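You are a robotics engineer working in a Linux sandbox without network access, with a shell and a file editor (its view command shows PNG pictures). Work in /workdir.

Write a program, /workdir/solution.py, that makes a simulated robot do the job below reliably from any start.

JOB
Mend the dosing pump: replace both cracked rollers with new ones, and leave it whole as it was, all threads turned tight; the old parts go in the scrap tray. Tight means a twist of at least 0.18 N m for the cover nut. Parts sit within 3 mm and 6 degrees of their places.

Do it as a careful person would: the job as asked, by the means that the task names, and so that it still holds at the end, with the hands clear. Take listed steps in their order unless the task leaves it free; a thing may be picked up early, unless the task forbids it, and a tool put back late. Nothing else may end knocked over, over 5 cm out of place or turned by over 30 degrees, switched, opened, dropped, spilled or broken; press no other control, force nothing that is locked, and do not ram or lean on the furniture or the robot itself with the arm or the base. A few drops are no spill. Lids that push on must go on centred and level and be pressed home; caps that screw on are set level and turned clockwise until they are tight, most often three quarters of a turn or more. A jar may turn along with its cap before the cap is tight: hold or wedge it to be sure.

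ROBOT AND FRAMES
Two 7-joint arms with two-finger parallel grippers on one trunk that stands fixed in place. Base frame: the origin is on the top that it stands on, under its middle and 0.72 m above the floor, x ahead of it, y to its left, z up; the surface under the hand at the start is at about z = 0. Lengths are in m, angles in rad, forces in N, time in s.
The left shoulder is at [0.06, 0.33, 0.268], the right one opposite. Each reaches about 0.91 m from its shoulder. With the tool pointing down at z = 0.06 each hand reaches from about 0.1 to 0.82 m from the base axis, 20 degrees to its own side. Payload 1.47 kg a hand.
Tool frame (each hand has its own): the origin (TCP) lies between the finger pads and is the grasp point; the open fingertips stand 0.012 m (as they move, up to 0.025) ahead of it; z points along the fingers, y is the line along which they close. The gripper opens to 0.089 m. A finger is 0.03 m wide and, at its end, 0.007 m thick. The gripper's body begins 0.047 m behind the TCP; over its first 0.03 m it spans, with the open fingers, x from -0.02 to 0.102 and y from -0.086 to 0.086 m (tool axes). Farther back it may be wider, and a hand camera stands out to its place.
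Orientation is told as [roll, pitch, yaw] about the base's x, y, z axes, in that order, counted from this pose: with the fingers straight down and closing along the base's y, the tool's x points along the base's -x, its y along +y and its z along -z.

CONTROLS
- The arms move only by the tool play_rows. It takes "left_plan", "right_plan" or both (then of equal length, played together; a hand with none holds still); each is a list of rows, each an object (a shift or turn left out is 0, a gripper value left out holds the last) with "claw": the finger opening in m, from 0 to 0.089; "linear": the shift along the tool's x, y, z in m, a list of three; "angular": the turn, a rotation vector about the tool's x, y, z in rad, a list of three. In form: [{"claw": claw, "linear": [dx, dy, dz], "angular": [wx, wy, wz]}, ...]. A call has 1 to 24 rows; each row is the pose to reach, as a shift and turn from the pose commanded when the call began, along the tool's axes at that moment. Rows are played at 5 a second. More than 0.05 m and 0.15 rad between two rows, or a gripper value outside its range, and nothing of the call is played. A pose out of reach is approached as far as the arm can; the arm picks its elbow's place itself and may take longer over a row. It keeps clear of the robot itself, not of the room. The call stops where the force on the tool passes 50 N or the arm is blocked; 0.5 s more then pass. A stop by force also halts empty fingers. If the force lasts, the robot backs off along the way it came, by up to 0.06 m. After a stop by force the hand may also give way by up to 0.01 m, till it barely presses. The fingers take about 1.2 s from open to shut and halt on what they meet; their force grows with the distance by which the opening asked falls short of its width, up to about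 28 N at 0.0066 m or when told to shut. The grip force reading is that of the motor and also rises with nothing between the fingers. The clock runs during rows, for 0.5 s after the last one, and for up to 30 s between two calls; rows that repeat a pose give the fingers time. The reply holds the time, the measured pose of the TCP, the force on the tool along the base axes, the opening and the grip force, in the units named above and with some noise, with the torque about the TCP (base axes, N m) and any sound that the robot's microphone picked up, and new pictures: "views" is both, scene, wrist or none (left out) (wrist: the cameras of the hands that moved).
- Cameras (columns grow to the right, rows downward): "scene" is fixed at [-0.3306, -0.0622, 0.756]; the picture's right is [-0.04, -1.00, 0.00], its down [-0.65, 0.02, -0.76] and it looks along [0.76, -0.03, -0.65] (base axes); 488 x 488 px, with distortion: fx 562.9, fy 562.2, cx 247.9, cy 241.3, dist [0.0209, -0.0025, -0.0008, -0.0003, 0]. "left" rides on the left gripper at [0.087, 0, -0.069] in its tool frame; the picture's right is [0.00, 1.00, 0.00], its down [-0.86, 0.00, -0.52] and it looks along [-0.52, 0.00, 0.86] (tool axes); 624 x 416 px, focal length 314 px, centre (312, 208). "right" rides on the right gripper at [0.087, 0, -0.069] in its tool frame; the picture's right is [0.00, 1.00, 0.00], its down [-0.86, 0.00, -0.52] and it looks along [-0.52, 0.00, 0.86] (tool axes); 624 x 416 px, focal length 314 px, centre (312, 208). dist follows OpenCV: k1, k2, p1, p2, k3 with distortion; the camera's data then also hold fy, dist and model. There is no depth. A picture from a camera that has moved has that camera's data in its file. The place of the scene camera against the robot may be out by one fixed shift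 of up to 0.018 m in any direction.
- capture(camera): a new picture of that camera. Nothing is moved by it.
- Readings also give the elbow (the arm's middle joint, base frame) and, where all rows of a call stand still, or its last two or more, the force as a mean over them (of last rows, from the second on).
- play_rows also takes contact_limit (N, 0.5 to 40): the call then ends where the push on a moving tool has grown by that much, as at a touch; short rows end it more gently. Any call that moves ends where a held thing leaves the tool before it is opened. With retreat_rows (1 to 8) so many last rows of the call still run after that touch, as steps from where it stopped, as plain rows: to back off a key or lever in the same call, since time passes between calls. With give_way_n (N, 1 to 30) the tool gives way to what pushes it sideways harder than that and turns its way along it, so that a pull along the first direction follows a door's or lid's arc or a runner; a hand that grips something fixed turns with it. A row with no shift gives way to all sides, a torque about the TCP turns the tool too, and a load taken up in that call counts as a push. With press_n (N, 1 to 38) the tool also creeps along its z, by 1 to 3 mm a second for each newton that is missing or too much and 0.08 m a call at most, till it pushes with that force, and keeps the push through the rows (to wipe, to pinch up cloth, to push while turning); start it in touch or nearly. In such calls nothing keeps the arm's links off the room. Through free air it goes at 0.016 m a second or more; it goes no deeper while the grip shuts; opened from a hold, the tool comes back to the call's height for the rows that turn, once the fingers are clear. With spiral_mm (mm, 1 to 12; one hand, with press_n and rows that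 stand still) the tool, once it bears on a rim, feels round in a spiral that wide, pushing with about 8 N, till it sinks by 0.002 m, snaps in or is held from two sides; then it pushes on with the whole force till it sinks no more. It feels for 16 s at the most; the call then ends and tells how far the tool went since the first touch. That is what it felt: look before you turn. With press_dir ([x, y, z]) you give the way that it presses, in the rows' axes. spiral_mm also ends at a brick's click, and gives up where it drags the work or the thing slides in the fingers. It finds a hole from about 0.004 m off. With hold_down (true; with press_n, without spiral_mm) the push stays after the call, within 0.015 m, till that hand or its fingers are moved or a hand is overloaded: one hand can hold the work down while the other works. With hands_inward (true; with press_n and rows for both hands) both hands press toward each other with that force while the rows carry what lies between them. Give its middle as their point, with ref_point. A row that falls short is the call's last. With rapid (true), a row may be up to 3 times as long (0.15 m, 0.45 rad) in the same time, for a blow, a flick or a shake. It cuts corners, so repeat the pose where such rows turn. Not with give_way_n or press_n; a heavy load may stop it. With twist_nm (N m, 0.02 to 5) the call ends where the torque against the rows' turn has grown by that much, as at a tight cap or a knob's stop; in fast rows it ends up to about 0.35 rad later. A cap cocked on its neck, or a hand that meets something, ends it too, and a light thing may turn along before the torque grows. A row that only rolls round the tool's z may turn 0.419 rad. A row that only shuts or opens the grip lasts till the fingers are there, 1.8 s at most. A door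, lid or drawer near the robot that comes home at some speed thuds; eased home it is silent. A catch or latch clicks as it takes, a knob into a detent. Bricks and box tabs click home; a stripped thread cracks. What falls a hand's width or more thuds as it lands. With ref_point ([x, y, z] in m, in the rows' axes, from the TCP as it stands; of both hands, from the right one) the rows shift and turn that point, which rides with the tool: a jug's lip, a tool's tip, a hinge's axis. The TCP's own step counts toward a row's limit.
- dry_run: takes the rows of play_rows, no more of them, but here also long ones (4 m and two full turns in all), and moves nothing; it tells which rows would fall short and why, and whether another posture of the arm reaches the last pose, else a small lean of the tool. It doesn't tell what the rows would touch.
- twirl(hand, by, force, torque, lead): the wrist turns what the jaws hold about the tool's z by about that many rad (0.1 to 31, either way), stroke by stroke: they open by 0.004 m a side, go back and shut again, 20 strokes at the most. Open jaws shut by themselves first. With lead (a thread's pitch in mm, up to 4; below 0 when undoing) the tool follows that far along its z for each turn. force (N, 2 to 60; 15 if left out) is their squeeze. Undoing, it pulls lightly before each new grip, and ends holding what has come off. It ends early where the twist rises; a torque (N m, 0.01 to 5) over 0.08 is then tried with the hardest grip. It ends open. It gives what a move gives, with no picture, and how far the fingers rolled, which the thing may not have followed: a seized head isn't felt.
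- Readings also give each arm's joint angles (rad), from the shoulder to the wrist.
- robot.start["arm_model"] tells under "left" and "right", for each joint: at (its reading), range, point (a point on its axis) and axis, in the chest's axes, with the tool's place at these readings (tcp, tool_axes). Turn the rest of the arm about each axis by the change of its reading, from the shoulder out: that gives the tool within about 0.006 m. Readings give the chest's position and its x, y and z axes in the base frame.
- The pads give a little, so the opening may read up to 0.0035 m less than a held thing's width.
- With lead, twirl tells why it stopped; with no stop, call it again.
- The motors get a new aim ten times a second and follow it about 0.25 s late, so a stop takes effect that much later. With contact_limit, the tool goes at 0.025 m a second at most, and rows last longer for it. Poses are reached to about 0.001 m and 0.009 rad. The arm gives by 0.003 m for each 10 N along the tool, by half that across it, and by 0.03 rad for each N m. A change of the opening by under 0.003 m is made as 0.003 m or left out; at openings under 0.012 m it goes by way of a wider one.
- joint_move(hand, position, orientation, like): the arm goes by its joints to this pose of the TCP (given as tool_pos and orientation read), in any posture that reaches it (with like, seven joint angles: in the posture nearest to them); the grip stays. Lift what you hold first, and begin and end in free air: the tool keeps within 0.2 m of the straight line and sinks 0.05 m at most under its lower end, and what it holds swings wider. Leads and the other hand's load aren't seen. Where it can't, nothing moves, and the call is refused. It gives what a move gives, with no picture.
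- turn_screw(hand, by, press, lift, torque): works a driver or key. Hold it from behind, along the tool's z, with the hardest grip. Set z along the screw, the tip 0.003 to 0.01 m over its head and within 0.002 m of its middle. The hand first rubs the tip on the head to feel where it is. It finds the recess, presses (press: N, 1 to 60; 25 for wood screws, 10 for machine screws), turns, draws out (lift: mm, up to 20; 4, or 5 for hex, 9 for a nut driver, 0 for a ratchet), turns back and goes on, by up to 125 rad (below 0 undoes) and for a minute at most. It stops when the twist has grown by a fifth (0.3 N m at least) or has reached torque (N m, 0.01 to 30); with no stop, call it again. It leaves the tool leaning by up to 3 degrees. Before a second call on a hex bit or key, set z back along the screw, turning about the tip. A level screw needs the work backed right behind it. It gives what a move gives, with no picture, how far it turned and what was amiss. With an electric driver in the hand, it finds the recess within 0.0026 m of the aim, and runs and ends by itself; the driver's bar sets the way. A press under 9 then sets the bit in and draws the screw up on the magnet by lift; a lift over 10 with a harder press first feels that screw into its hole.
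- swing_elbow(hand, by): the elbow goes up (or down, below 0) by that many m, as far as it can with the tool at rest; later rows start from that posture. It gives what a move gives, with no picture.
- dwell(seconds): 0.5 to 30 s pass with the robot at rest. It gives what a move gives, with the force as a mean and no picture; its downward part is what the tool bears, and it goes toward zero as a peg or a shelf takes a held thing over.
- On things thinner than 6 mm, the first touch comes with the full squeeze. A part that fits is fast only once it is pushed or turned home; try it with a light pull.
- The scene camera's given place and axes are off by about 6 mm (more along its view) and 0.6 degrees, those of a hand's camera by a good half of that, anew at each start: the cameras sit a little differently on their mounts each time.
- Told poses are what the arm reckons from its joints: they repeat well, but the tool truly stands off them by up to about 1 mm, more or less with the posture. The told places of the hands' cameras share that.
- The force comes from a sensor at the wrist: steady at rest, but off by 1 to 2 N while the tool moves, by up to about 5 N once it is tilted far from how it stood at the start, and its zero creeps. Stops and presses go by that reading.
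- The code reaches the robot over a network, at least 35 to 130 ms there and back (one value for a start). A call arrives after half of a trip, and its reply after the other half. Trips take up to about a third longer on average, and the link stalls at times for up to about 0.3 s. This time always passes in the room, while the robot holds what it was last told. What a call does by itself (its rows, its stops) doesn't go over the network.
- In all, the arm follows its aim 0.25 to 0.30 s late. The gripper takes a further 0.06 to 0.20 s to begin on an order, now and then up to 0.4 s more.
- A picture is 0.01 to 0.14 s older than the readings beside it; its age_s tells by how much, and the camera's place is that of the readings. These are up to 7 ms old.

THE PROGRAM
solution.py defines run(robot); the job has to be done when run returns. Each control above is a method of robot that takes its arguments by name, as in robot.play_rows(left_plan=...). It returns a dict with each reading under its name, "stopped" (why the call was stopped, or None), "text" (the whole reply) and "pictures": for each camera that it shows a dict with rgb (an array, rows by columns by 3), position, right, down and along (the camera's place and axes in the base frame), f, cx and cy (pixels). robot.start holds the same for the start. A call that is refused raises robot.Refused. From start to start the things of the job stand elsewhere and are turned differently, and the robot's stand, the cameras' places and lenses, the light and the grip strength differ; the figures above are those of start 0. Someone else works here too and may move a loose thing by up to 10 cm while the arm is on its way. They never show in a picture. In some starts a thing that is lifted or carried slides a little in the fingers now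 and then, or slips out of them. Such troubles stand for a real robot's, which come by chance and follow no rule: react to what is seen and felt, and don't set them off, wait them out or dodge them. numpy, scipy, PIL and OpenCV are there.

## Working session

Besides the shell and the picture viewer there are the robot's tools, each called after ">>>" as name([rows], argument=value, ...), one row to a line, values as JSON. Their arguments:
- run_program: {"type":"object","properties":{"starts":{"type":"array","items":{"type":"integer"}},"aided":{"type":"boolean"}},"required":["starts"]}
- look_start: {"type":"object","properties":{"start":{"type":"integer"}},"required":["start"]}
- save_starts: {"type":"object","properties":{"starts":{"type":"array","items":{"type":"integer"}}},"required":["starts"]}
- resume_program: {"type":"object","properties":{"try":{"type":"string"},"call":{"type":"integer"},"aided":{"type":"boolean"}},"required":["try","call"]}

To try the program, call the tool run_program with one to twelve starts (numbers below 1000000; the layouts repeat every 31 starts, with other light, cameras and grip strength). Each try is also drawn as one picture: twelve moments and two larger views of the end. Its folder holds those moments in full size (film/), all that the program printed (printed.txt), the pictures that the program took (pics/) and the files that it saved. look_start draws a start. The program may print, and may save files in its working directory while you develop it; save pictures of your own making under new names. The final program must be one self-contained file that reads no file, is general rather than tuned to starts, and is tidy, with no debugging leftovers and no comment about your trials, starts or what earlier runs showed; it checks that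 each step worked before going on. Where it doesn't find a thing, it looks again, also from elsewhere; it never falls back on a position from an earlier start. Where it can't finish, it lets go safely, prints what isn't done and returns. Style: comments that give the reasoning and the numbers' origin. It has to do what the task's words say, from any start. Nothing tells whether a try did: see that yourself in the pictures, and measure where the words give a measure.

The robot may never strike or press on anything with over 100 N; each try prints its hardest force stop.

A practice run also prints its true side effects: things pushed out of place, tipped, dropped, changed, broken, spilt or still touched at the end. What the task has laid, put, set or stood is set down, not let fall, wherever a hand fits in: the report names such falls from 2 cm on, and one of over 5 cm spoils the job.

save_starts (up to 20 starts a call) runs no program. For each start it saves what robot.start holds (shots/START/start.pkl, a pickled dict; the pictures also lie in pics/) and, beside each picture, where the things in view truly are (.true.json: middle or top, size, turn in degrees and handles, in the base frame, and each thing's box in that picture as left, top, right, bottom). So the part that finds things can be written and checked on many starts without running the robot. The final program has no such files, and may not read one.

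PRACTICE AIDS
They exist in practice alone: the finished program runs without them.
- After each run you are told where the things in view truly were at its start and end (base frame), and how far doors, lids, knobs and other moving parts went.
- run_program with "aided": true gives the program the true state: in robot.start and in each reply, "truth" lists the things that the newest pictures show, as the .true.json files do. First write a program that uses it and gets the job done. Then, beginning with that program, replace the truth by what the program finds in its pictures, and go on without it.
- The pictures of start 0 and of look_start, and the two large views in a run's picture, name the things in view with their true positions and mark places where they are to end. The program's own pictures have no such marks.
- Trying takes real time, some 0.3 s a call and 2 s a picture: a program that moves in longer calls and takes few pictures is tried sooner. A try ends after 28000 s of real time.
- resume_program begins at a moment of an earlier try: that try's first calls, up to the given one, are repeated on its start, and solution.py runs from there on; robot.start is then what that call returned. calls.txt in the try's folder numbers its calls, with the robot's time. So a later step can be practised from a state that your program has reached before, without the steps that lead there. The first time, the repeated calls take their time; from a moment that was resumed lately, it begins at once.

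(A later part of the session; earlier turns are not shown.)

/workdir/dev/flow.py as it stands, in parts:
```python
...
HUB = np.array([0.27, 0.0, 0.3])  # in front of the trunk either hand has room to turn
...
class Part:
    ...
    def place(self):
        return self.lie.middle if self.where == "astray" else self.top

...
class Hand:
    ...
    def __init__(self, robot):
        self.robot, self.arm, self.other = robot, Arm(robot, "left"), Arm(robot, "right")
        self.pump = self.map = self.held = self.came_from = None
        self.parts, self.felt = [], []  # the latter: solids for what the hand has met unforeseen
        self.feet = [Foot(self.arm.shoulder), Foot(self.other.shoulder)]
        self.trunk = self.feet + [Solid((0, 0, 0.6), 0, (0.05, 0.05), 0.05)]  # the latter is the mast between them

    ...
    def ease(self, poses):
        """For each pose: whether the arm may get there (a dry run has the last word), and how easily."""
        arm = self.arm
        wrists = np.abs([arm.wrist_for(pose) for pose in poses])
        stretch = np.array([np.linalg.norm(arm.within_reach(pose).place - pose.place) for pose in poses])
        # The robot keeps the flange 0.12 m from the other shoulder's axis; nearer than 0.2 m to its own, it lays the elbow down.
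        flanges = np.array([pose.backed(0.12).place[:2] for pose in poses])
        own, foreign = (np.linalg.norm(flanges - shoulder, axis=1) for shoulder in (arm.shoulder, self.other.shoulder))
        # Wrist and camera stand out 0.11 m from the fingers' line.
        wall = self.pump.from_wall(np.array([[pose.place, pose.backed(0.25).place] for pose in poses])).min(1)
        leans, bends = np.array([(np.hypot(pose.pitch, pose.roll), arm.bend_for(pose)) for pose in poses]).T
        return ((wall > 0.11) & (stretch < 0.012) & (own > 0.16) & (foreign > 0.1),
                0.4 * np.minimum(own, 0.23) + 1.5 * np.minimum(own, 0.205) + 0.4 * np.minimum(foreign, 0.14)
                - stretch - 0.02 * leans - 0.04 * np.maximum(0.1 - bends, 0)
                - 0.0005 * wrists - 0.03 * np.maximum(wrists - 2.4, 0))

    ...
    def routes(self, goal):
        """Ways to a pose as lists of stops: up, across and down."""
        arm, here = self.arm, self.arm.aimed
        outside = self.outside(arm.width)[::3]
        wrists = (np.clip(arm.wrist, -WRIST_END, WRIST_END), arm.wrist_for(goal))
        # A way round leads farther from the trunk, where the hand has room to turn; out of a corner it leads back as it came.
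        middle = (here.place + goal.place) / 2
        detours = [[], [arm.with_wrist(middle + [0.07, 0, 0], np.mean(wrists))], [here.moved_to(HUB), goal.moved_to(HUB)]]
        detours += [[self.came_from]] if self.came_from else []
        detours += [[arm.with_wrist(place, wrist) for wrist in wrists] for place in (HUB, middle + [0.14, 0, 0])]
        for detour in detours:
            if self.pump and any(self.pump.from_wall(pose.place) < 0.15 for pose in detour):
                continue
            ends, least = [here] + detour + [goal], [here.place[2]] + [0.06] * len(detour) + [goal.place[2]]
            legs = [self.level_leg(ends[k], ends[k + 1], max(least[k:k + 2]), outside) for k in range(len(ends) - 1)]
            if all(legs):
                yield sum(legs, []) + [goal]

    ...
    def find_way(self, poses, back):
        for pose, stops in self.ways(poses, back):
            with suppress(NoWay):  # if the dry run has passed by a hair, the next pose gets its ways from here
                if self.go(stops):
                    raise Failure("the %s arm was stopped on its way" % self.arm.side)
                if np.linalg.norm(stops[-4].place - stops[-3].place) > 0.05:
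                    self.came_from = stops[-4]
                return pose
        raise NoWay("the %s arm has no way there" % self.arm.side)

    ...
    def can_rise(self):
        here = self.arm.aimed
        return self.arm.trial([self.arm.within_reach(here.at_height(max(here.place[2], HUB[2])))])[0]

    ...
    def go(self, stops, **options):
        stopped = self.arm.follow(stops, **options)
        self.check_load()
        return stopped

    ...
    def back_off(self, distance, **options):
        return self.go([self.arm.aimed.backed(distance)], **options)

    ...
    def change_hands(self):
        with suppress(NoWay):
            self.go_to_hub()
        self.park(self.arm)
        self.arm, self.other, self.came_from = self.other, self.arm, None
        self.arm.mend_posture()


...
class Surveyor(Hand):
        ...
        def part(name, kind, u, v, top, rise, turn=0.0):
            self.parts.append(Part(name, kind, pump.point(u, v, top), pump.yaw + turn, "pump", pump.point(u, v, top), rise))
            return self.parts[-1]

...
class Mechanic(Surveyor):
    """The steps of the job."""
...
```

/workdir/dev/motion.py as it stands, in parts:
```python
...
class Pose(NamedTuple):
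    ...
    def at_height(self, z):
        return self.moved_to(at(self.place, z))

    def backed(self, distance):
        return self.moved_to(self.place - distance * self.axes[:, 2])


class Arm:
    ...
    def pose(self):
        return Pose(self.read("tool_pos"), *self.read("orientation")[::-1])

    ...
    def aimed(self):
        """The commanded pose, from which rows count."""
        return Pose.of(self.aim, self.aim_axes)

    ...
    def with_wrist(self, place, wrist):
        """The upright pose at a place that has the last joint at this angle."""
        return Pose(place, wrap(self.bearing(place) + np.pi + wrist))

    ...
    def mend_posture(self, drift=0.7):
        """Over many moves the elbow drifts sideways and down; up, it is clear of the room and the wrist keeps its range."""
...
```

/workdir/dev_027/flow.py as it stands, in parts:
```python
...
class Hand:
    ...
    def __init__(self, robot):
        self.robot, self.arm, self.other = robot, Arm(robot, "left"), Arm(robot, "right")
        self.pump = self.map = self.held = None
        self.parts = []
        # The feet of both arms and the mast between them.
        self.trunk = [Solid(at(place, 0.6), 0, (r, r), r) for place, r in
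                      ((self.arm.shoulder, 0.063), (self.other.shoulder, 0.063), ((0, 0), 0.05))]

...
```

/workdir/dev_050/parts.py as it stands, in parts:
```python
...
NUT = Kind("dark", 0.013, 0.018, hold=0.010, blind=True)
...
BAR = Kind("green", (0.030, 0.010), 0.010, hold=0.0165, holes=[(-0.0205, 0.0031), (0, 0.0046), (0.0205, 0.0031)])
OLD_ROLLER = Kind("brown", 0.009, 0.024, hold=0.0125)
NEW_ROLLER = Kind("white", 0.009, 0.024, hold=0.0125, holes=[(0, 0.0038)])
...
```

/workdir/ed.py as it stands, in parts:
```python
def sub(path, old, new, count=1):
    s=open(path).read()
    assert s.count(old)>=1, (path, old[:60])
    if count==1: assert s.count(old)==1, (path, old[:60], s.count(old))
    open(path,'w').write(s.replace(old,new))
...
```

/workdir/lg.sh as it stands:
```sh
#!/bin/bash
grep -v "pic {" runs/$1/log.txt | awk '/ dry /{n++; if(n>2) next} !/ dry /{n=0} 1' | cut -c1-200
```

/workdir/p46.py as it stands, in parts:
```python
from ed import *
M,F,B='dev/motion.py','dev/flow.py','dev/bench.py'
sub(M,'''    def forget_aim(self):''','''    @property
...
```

```bash
cd /workdir; ./lg.sh 052_start350 | grep -A70 "take_out rotor cap" | cut -c1-230 | head -110
```

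```text
[166 340s] take_out rotor cap
[168 342s]    swing_elbow [-0.232, -0.356, -0.363, 2.66, -0.171, 0.826, -0.201]
[168 342s]    swing_elbow {'hand': 'right', 'by': 0.15} None ['right hand out of reach, approached as far as the arm can: row 1'] p [335.2, -514.7, 136.2] F [0.0, 0.0, 0.2] w 0.0304
[170 346s]   approach -> ([370.0, -267.0, 115.0], 135, 0.0, 0.0, 'room', [6.0, 40.0, 40.0], 'q', [-0.0, -0.4, 0.2, 2.7, 0.1, 0.9, 0.9])
[171 348s]   lower -> (0.3, 'F', [-0.1, 0.0, -0.1])
[172 349s]   close_on -> ([-0.7, 0.0, 14.4], 'err [1.1, -0.1, 0.0] tilt 0 dyaw -0', 0.0179)
[173 351s]    play_rows {'contact_limit': 25} None ['heard: pop'] p [370.0, -267.4, 134.9] F [0.0, 0.0, -0.3] w 0.0179
[173 351s] lay_aside rotor cap
[173 351s]   free_spots -> [([450.0, -410.0], 0), ([540.0, -320.0], 0), ([320.0, -145.0], 0)]
[173 351s]   ranked 339 of 360 2.2 s
[175 351s]   TESTDROP rotor cap z 165.0
[176 357s]    play_rows {} test drop [] p [320.3, -145.4, 80.0] F [-0.2, 0.0, 0.1] w 0.0
[176 357s]  FAIL lay_aside the rotor cap slipped out of the fingers
Trying again: the rotor cap slipped out of the fingers
[176 357s] search rotor cap
[180 368s]   approach -> ([410.0, -145.0, 300.0], 0, 0.45, 0.0, 'room', [40.0, 40.0, 40.0], 'q', [0.8, 0.1, -0.5, 1.7, 0.2, 1.8, -2.8])
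[181 368s]   suspects -> [([340.0, -105.0, 8.0], (1.58)), ([339.0, -105.0, 8.0], (1.56)), ([175.0, -83.0, 32.0], (1.26)), ([410.0, 160.0, 8.0], (1.1))]
[181 368s]   ranked 79 of 108 0.4 s
[183 373s]   approach -> ([351.0, -110.0, 101.0], -20, 0, 0.0, 'room', [37.0, 40.0, 40.0], 'q', [0.9, -0.1, -0.3, 2.6, -0.1, 0.7, -2.1])
[184 373s]   ranked 25 of 44 0.2 s
[186 377s]   approach -> ([338.0, -117.0, 101.0], -100, 0, 0.0, 'room', [40.0, 40.0, 40.0], 'q', [0.8, -0.2, -0.1, 2.6, -0.0, 0.7, -0.7])
[187 377s]   ranked 17 of 28 0.1 s
[189 381s]   approach -> ([329.0, -101.0, 101.0], 160, 0, 0.0, 'room', [40.0, 40.0, 40.0], 'q', [0.6, -0.2, 0.1, 2.6, 0.0, 0.7, 1.0])
[190 381s]   examine -> (3, [340.0, -106.0, 12.0], 'tilt', 90, 'merit', (1.66), 'err [0.8, 1.2, -11.5] tilt 89 dyaw -18')
[190 381s]   search -> ('astray', [339.8, -105.8, 12.5])
[190 381s] gather rotor cap
[190 381s]   ranked 0 of 34 0.2 s
[190 381s]   ranked 0 of 34 0.2 s
[190 381s]   ranked 4 of 18 0.1 s
[193 386s]   approach -> ([333.0, -103.0, 32.0], 158, (-0.0), (0.01), 'room', [6.0, 40.0, 40.0], 'q', [0.6, -0.1, 0.1, 2.6, 0.0, 0.6, 1.1])
[194 388s]   lower -> (-0.4, 'F', [0.1, -0.3, 0.1])
[195 390s]   close_on -> ([7.0, 6.5, 19.6], 'err [-1.7, -4.8, -11.5] tilt 89 dyaw -18', 0.0133)
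[197 394s] lay_aside rotor cap
[197 394s]   free_spots -> [([450.0, -410.0], 0), ([540.0, -320.0], 0), ([320.0, -145.0], 0)]
[197 394s]   ranked 204 of 360 2.3 s
[199 400s]   approach -> ([244.0, 13.0, 29.0], -140, 0.0, 0.5, 'room', [27.0, 37.0, 40.0], 'q', [1.0, 0.3, 0.3, 2.3, -0.6, 1.0, 1.0])
[200 402s]    play_rows {'contact_limit': 3} stopped in row 6 (right hand): the force on the tool changed by as much as  [] p [240.4, 17.2, 31.0] F [-0.4, -1.2, 1.4] w 0.0129
[200 402s]   lower -> (18.5, 'F', [-0.4, -1.2, 1.4])
[202 405s] search rotor cap
[206 414s]   approach -> ([345.0, 10.0, 300.0], 0, 0.45, 0.0, 'room', [40.0, 40.0, 40.0], 'q', [1.4, 0.2, -0.8, 1.6, 0.4, 1.7, -2.6])
[207 414s]   suspects -> [([255.0, 12.0, 8.0], (1.65)), ([256.0, 12.0, 8.0], (1.65)), ([519.0, 73.0, 8.0], (1.18)), ([515.0, 69.0, 8.0], (1.18))]
[207 414s]   ranked 84 of 108 0.6 s
[208 417s]    swing_elbow [1.421, 0.213, -0.805, 1.635, 0.408, 1.738, -2.557]
[208 417s]    swing_elbow {'hand': 'right', 'by': 0.15} None ['right hand out of reach, approached as far as the arm can: row 1'] p [344.8, 9.8, 300.0] F [-0.2, 0.0, 0.0] w 0.0406
[210 420s]   approach -> ([267.0, 12.0, 101.0], 0, 0, 0.0, 'room', [40.0, 40.0, 40.0], 'q', [1.6, -0.0, -0.6, 2.5, -0.0, 0.7, -2.1])
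[211 420s]   ranked 28 of 44 0.2 s
[213 424s]   approach -> ([257.0, 0.0, 101.0], -80, 0, 0.0, 'room', [40.0, 40.0, 40.0], 'q', [1.5, -0.1, -0.4, 2.5, -0.1, 0.7, -0.7])
[214 424s]   ranked 20 of 28 0.1 s
[216 428s]   approach -> ([244.0, 8.0, 101.0], -160, 0, 0.0, 'room', [40.0, 40.0, 40.0], 'q', [1.4, -0.1, -0.3, 2.5, -0.0, 0.7, 0.8])
[217 428s]   examine -> (3, [257.0, 12.0, 13.0], 'tilt', 89, 'merit', (1.65), 'err [0.8, 2.2, -10.9] tilt 89 dyaw -1')
[217 428s]   search -> ('astray', [256.8, 12.2, 13.1])
[217 428s] gather rotor cap
[217 428s]   ranked 34 of 34 0.2 s
[220 434s]   approach -> ([262.0, 7.0, 35.0], 132, (-0.33), (0.0), 'room', [19.0, 13.0, 40.0], 'q', [1.2, -0.0, -0.3, 2.6, 0.6, 0.6, 1.2])
[221 436s]   lower -> (-0.3, 'F', [-0.1, -0.2, -0.3])
[222 437s]   close_on -> ([6.5, -0.0, 20.5], 'err [5.1, -2.7, -10.8] tilt 89 dyaw -1', 0.0179)
[224 441s] lay_aside rotor cap
[224 441s]   free_spots -> [([450.0, -410.0], 0), ([540.0, -320.0], 0), ([320.0, -145.0], 0)]
[224 441s]   ranked 77 of 360 2.6 s
[226 448s]   approach -> ([240.0, 22.0, 26.0], 140, 1.0, 0.0, 'room', [35.0, 40.0, 40.0], 'q', [1.8, 0.6, -0.2, 2.0, -0.6, 1.3, 2.6])
[227 450s]    play_rows {'contact_limit': 3} stopped in row 5 (right hand): the force on the tool changed by as much as  [] p [229.9, 31.3, 29.1] F [-0.3, -0.3, 0.4] w 0.0179
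[228 450s]    play_rows {'contact_limit': 5} stopped in row 2 (right hand): the force on the tool changed by as much as  [] p [229.9, 31.2, 29.1] F [-0.2, -0.4, 0.4] w 0.0179
[228 450s]   lower -> (21.7, 'F', [-0.2, -0.4, 0.4])
[230 453s] search rotor cap
[232 454s]   dry 15 t: row 1, 2, 3, 4, 5, 6, 7, 8 (row 1: the arm would meet the other arm; short by 0.081 m and 0.0 rad; another posture of the arm reaches the last pose)
[233 454s]   dry 19 t: row 1, 2, 3, 4, 5, 6, 7, 8, 9, 10, 11, 12, 13, 14 (row 1: the arm would meet the other arm; short by 0.055 m and 0.0 rad; another posture of the arm reaches the 
[259 458s]    play_rows {'contact_limit': 15} None ['right hand out of reach, approached as far as the arm can: row 1 (row 1: the arm would meet the other arm; short by 0.032 m and 0.0 rad)'] p [200.2
[260 458s]   dry 17 t: row 1, 2, 3, 4, 5, 6, 7, 8, 9, 10, 11, 12, 13, 14, 15, 16, 17 (row 1: the arm would meet the other arm; short by 0.049 m and 0.0 rad; another posture of the arm 
[261 458s]   dry 23 t: row 1, 2, 3, 4, 5, 6, 7, 8, 9, 10, 11, 12, 13, 14, 15, 16, 17 (row 1: the arm would meet the other arm; short by 0.049 m and 0.0 rad; another posture of the arm 
[284 462s]    swing_elbow [1.778, 0.614, -0.204, 1.93, -0.602, 1.395, 2.627]
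[284 462s]    swing_elbow {'hand': 'right', 'by': 0.15} None ['right hand out of reach, approached as far as the arm can: row 1'] p [200.3, 56.7, 53.7] F [-0.2, 0.1, -0.3] w 0.0402
```

View /workdir/runs/052_start350/film.png

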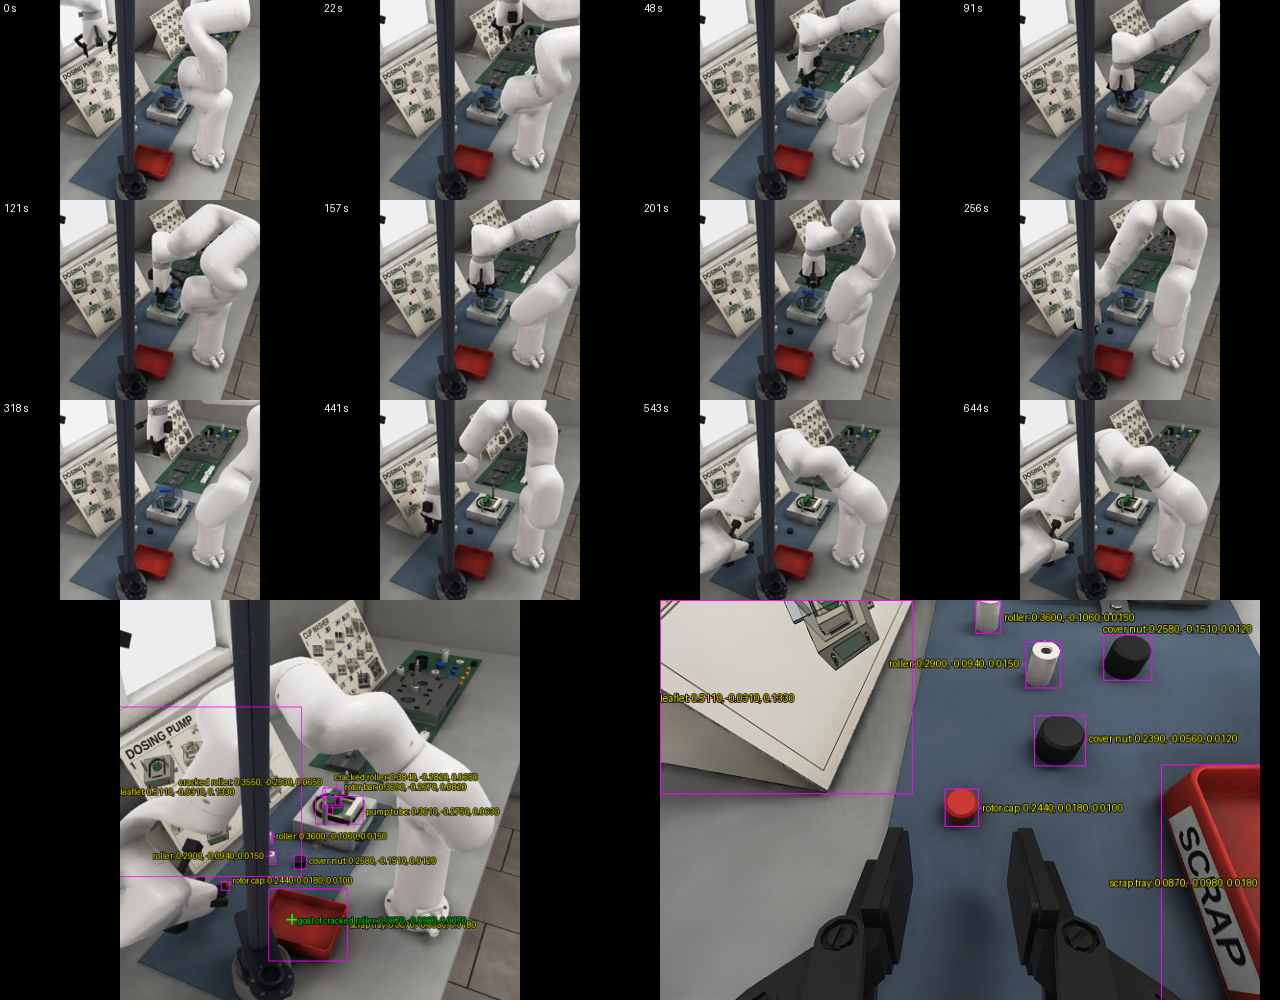

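```bash
cd /workdir; ./lg.sh 052_start357 | grep -A100 "take_out cover" | grep -v "ranked\|dry" | cut -c1-200 | head -80
```

```text
[126 255s] take_out cover
[129 262s]   approach -> ([362.0, -275.0, 137.0], -135, 0.0, 0.0, 'room', [3.0, 40.0, 40.0], 'q', [0.2, -0.5, -0.0, 2.7, -0.0, 1.0, -0.6])
[130 264s]   lower -> (-1.0, 'F', [-0.3, 0.0, 0.0])
[131 266s]   close_on -> ([-0.8, -0.0, 11.0], 'err [0.2, -1.4, 0.0] tilt 0 dyaw -0', 0.012)
[132 266s]   TESTDROP cover z 185.0
[133 270s]    play_rows {'contact_limit': 25} test drop [] p [362.7, -275.4, 204.1] F [0.0, 0.2, -0.2] w 0.0
[133 270s]  FAIL take_out the cover slipped out of the fingers
Trying again: the cover slipped out of the fingers
[133 270s] search cover
[137 279s]   approach -> ([453.0, -275.0, 300.0], 29, 0.45, 0.0, 'room', [40.0, 40.0, 40.0], 'q', [-0.6, 0.1, 0.9, 1.7, -0.2, 1.8, 2.9])
[138 279s]   suspects -> [([372.0, -277.0, 164.0], (1.31)), ([378.0, -270.0, 158.0], (1.0))]
[139 282s]    swing_elbow [-0.574, 0.134, 0.853, 1.703, -0.197, 1.794, 2.936]
[139 282s]    swing_elbow {'hand': 'right', 'by': 0.15} None ['right hand out of reach, approached as far as the arm can: row 1'] p [452.7, -275.4, 299.5] F [0.9, 0.2, 0.7] w 0.04
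[141 284s]   approach -> ([360.0, -298.0, 337.0], 60, 0, 0.0, 'room', [40.0, 40.0, 40.0], 'q', [-0.5, -0.7, 0.4, 2.3, 0.2, 1.5, 1.9])
[144 288s]   approach -> ([392.0, -293.0, 337.0], 140, 0, 0.0, 'room', [40.0, 40.0, 40.0], 'q', [-0.2, -0.5, 0.2, 2.2, 0.1, 1.4, 0.7])
[147 292s]   approach -> ([392.0, -260.0, 337.0], -140, 0, 0.0, 'room', [40.0, 40.0, 40.0], 'q', [0.2, -0.5, 0.0, 2.2, 0.0, 1.4, -0.5])
[148 292s]   examine -> (3, [361.0, -276.0, 120.0], 'tilt', 8, 'merit', (1.44), 'err [-1.2, -2.1, -4.6] tilt 0 dyaw -0')
[148 292s]   search -> ('pump', [362.2, -275.4, 125.0])
[148 292s] take_out cover
[151 297s]   approach -> ([362.0, -275.0, 137.0], -135, 0.0, 0.0, 'room', [3.0, 40.0, 40.0], 'q', [0.2, -0.5, 0.0, 2.7, 0.0, 1.0, -0.6])
[152 299s]   lower -> (-0.2, 'F', [-0.1, 0.2, -0.1])
[153 301s]   close_on -> ([-0.4, 0.0, 11.8], 'err [0.2, -1.4, 0.0] tilt 0 dyaw -0', 0.012)
[154 305s] lay_aside cover
[154 305s]   free_spots -> [([300.0, -485.0], 60), ([300.0, -485.0], 45), ([300.0, -485.0], 135)]
[156 311s]   approach -> ([300.0, -485.0, 86.0], -120, 0.0, 0.0, 'room', [40.0, 40.0, 40.0], 'q', [-0.0, -0.5, -0.6, 2.8, -0.4, 0.8, -1.3])
[157 313s]    play_rows {'contact_limit': 3} stopped in row 7 (right hand): the force on the tool changed by as much as  [] p [300.5, -484.2, 85.7] F [-0.1, 0.4, -2.1] w 0.012
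[157 313s]   lower -> (15.8, 'F', [-0.1, 0.4, -2.1])
[159 315s] take_out rotor cap
[162 321s]   approach -> ([369.0, -268.0, 115.0], 135, 0.0, 0.0, 'room', [6.0, 40.0, 40.0], 'q', [-0.1, -0.5, 0.3, 2.7, 0.2, 0.9, 0.9])
[163 323s]   lower -> (-0.1, 'F', [-0.1, 0.4, 0.1])
[164 325s]   close_on -> ([-0.2, -0.0, 14.1], 'err [0.2, -1.4, 0.0] tilt 0 dyaw -0', 0.0179)
[165 326s]    play_rows {'contact_limit': 25} None ['heard: pop'] p [368.8, -268.9, 134.2] F [0.0, 0.3, -0.3] w 0.0179
[165 326s] lay_aside rotor cap
[165 326s]   free_spots -> [([495.0, -230.0], 0), ([520.0, -255.0], 0), ([455.0, -405.0], 0)]
[167 326s]   TESTDROP rotor cap z 149.8
[168 333s]    play_rows {} test drop [] p [487.4, -257.5, 149.6] F [-0.4, 0.2, -0.1] w 0.0
[168 333s]  FAIL lay_aside the rotor cap slipped out of the fingers
Trying again: the rotor cap slipped out of the fingers
[168 333s] search rotor cap
[172 342s]   approach -> ([577.0, -258.0, 300.0], 29, 0.45, 0.0, 'room', [40.0, 40.0, 40.0], 'q', [0.1, 0.6, 0.2, 0.9, -0.2, 2.0, 2.9])
[173 342s]   suspects -> [([422.0, -115.0, 8.0], (1.56)), ([420.0, -113.0, 8.0], (1.45))]
[176 353s]   approach -> ([413.0, -123.0, 101.0], -140, 0, 0.0, 'room', [40.0, 29.0, 40.0], 'q', [0.3, 0.0, 0.2, 2.4, 0.0, 0.7, -0.2])
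[179 358s]   approach -> ([406.0, -109.0, 165.0], -20, 0, 0.0, 'room', [40.0, 38.0, 40.0], 'q', [0.4, -0.1, 0.1, 2.4, 0.0, 0.9, -2.2])
[183 367s]   approach -> ([419.0, -133.0, 165.0], 80, 0, 0.0, 'room', [40.0, 40.0, 40.0], 'q', [0.1, -0.1, 0.4, 2.4, 0.1, 0.9, 2.2])
[184 367s]   examine -> (3, [424.0, -117.0, 13.0], 'tilt', 89, 'merit', (1.6), 'err [1.6, -0.2, -8.6] tilt 90 dyaw 28')
[184 367s]   search -> ('astray', [423.6, -117.2, 13.4])
[184 367s] gather rotor cap
[187 372s]   approach -> ([425.0, -125.0, 35.0], 101, (-0.33), (0.0), 'room', [11.0, -24.0, 40.0], 'q', [0.2, 0.1, 0.2, 2.5, 0.6, 0.6, 1.3])
[188 374s]   lower -> (0.7, 'F', [-1.4, -0.8, 1.2])
[189 376s]   close_on -> ([6.1, -0.0, 20.7], 'err [2.8, -6.5, -8.5] tilt 90 dyaw 28', 0.0177)
[191 380s] lay_aside rotor cap
[191 380s]   free_spots -> [([495.0, -230.0], 0), ([520.0, -255.0], 0), ([455.0, -405.0], 0)]
[194 391s]   approach -> ([392.0, -594.0, 26.0], -100, 1.0, 0.0, 'room', [30.0, 40.0, 40.0], 'q', [1.2, -1.3, -2.0, 1.7, -0.3, 1.5, -2.0])
[195 393s]    play_rows {'contact_limit': 3} stopped in row 6 (right hand): the force on the tool changed by as much as  [] p [390.3, -605.3, 26.1] F [-3.2, 0.1, -1.5] w 0.0177
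[195 393s]   lower -> (18.2, 'F', [-3.2, 0.1, -1.5])
[197 395s] search rotor cap
[199 398s]    swing_elbow [1.862, -0.824, -2.868, 1.58, 0.403, 1.569, -2.581]
[199 398s]    swing_elbow {'hand': 'right', 'by': 0.15} None ['right hand out of reach, approached as far as the arm can: row 1'] p [384.1, -642.9, 50.4] F [-2.8, 0.4, -2.2] w 0.04
[204 408s]    swing_elbow [0.398, -0.356, 0.518, 2.138, 0.182, 1.314, -0.157]
[204 408s]    swing_elbow {'hand': 'right', 'by': 0.15} None ['right hand out of reach, approached as far as the arm can: row 1'] p [268.9, 0.3, 300.6] F [-0.2, -0.3, 0.2] w 0.04
[207 417s]   approach -> ([484.0, -585.0, 300.0], 0, 0.45, 0.0, 'room', [40.0, 40.0, 40.0], 'q', [-0.8, 0.5, 0.5, 1.2, -0.4, 1.9, 2.8])
[208 417s]   suspects -> [([394.0, -588.0, 8.0], (1.61)), ([394.0, -588.0, 8.0], (1.6))]
[210 421s]   approach -> ([405.0, -584.0, 101.0], 20, 0, 0.0, 'room', [40.0, 40.0, 40.0], 'q', [-1.1, 0.1, 0.4, 2.4, -0.0, 0.7, 2.2])
[213 425s]   approach -> ([392.0, -576.0, 101.0], 100, 0, 0.0, 'room', [28.0, 40.0, 40.0], 'q', [-1.1, 0.0, 0.4, 2.4, -0.0, 0.7, 0.8])
[216 429s]   approach -> ([383.0, -588.0, 101.0], -180, 0, 0.0, 'room', [29.0, 40.0, 40.0], 'q', [-1.0, 0.0, 0.4, 2.4, -0.0, 0.7, -0.7])
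[217 429s]   examine -> (3, [394.0, -586.0, 5.0], 'tilt', 3, 'merit', (1.68), 'err [0.4, -0.1, -8.3] tilt 0 dyaw -78')
[217 429s]   search -> ('bench', [394.4, -586.4, 14.5])
The pump is mended.
[217 429s] leave
[219 432s]   approach -> ([383.0, -588.0, 300.0], -180, (0.0), (-0.0), 'room', [40.0, 40.0, 40.0], 'q', [-1.1, -0.2, 0.4, 2.1, 0.1, 1.3, -0.8])
```

```bash
cd /workdir; python3 - <<'E'
from ed import sub
M='dev/motion.py'; F='dev/flow.py'
sub(F,'''        flanges = np.array([pose.backed(0.12).place[:2] for pose in poses])
        own, foreign = (np.linalg.norm(flanges - shoulder, axis=1) for shoulder in (arm.shoulder, self.other.shoulder))
''','''        flanges, rears = (np.array([[np.linalg.norm(pose.backed(back).place[:2] - shoulder) for pose in poses]
                                    for shoulder in (arm.shoulder, self.other.shoulder)]) for back in (0.12, 0.3))
        own, foreign = flanges
        trapped = np.maximum(np.minimum(flanges, 0.26) - rears, 0).sum(0)  # a wrist that leans under a shoulder cannot rise
''')
sub(F,"- stretch - 0.02 * leans - 0.04 * np.maximum(0.1 - bends, 0)","- stretch - 0.02 * leans - 0.04 * np.maximum(0.1 - bends, 0) - 0.3 * trapped")
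sub(F,"        self.pump = self.map = self.held = self.came_from = None\n","        self.pump = self.map = self.held = None\n        self.way_back = []  # the stops of the last long way's last leg, backward\n")
sub(F,"        detours += [[self.came_from]] if self.came_from else []\n","        detours += [self.way_back[-1:]] if self.way_back else []\n")
sub(F,"                    self.came_from = stops[-4]\n","                    self.way_back = stops[:-5:-1]\n")
sub(F,"        self.arm, self.other, self.came_from = self.other, self.arm, None\n","        self.arm, self.other, self.way_back = self.other, self.arm, []\n")
sub(F,'''        arm = self.arm
        if not self.can_rise():
            with suppress(NoWay):
                self.back_off(0.1, contact_limit=15)
        try:
            self.find_way([arm.with_wrist(HUB, wrist) for wrist in (0, 1.5, -1.5)] + [arm.aimed.at_height(HUB[2])], 0)
        finally:
            arm.mend_posture(0)
''','''        arm = self.arm
        hubs = [arm.with_wrist(HUB, wrist) for wrist in (0, 1.5, -1.5)]
        if not self.can_rise():
            with suppress(NoWay):
                self.back_off(0.1, contact_limit=15)
        try:
            self.find_way(hubs + [arm.aimed.at_height(HUB[2])], 0)
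        except NoWay:
            self.go(self.way_back, contact_limit=15)
            self.find_way(hubs, 0)
        finally:
            arm.mend_posture(0)
''')
E
grep -n came_from dev/*.py
cat > dev/drop4.py <<'E'
GUARD_N,GUARD_S=1400,2200
def DROP(part,n,rnd):
    if part.kind is NEW_ROLLER: return n==1 and rnd.random()<0.25
    if part.kind is OLD_ROLLER: return n==1 and rnd.random()<0.1
    if part.kind is BAR: return n<=2 and rnd.random()<0.15
    return n==2 and rnd.random()<(0.35 if part.kind is NUT else 0.45)
Mechanic.tighten=lambda self,nut:None
E
./build.sh dev/drop4.py
```

```text
2242 solution.py
```

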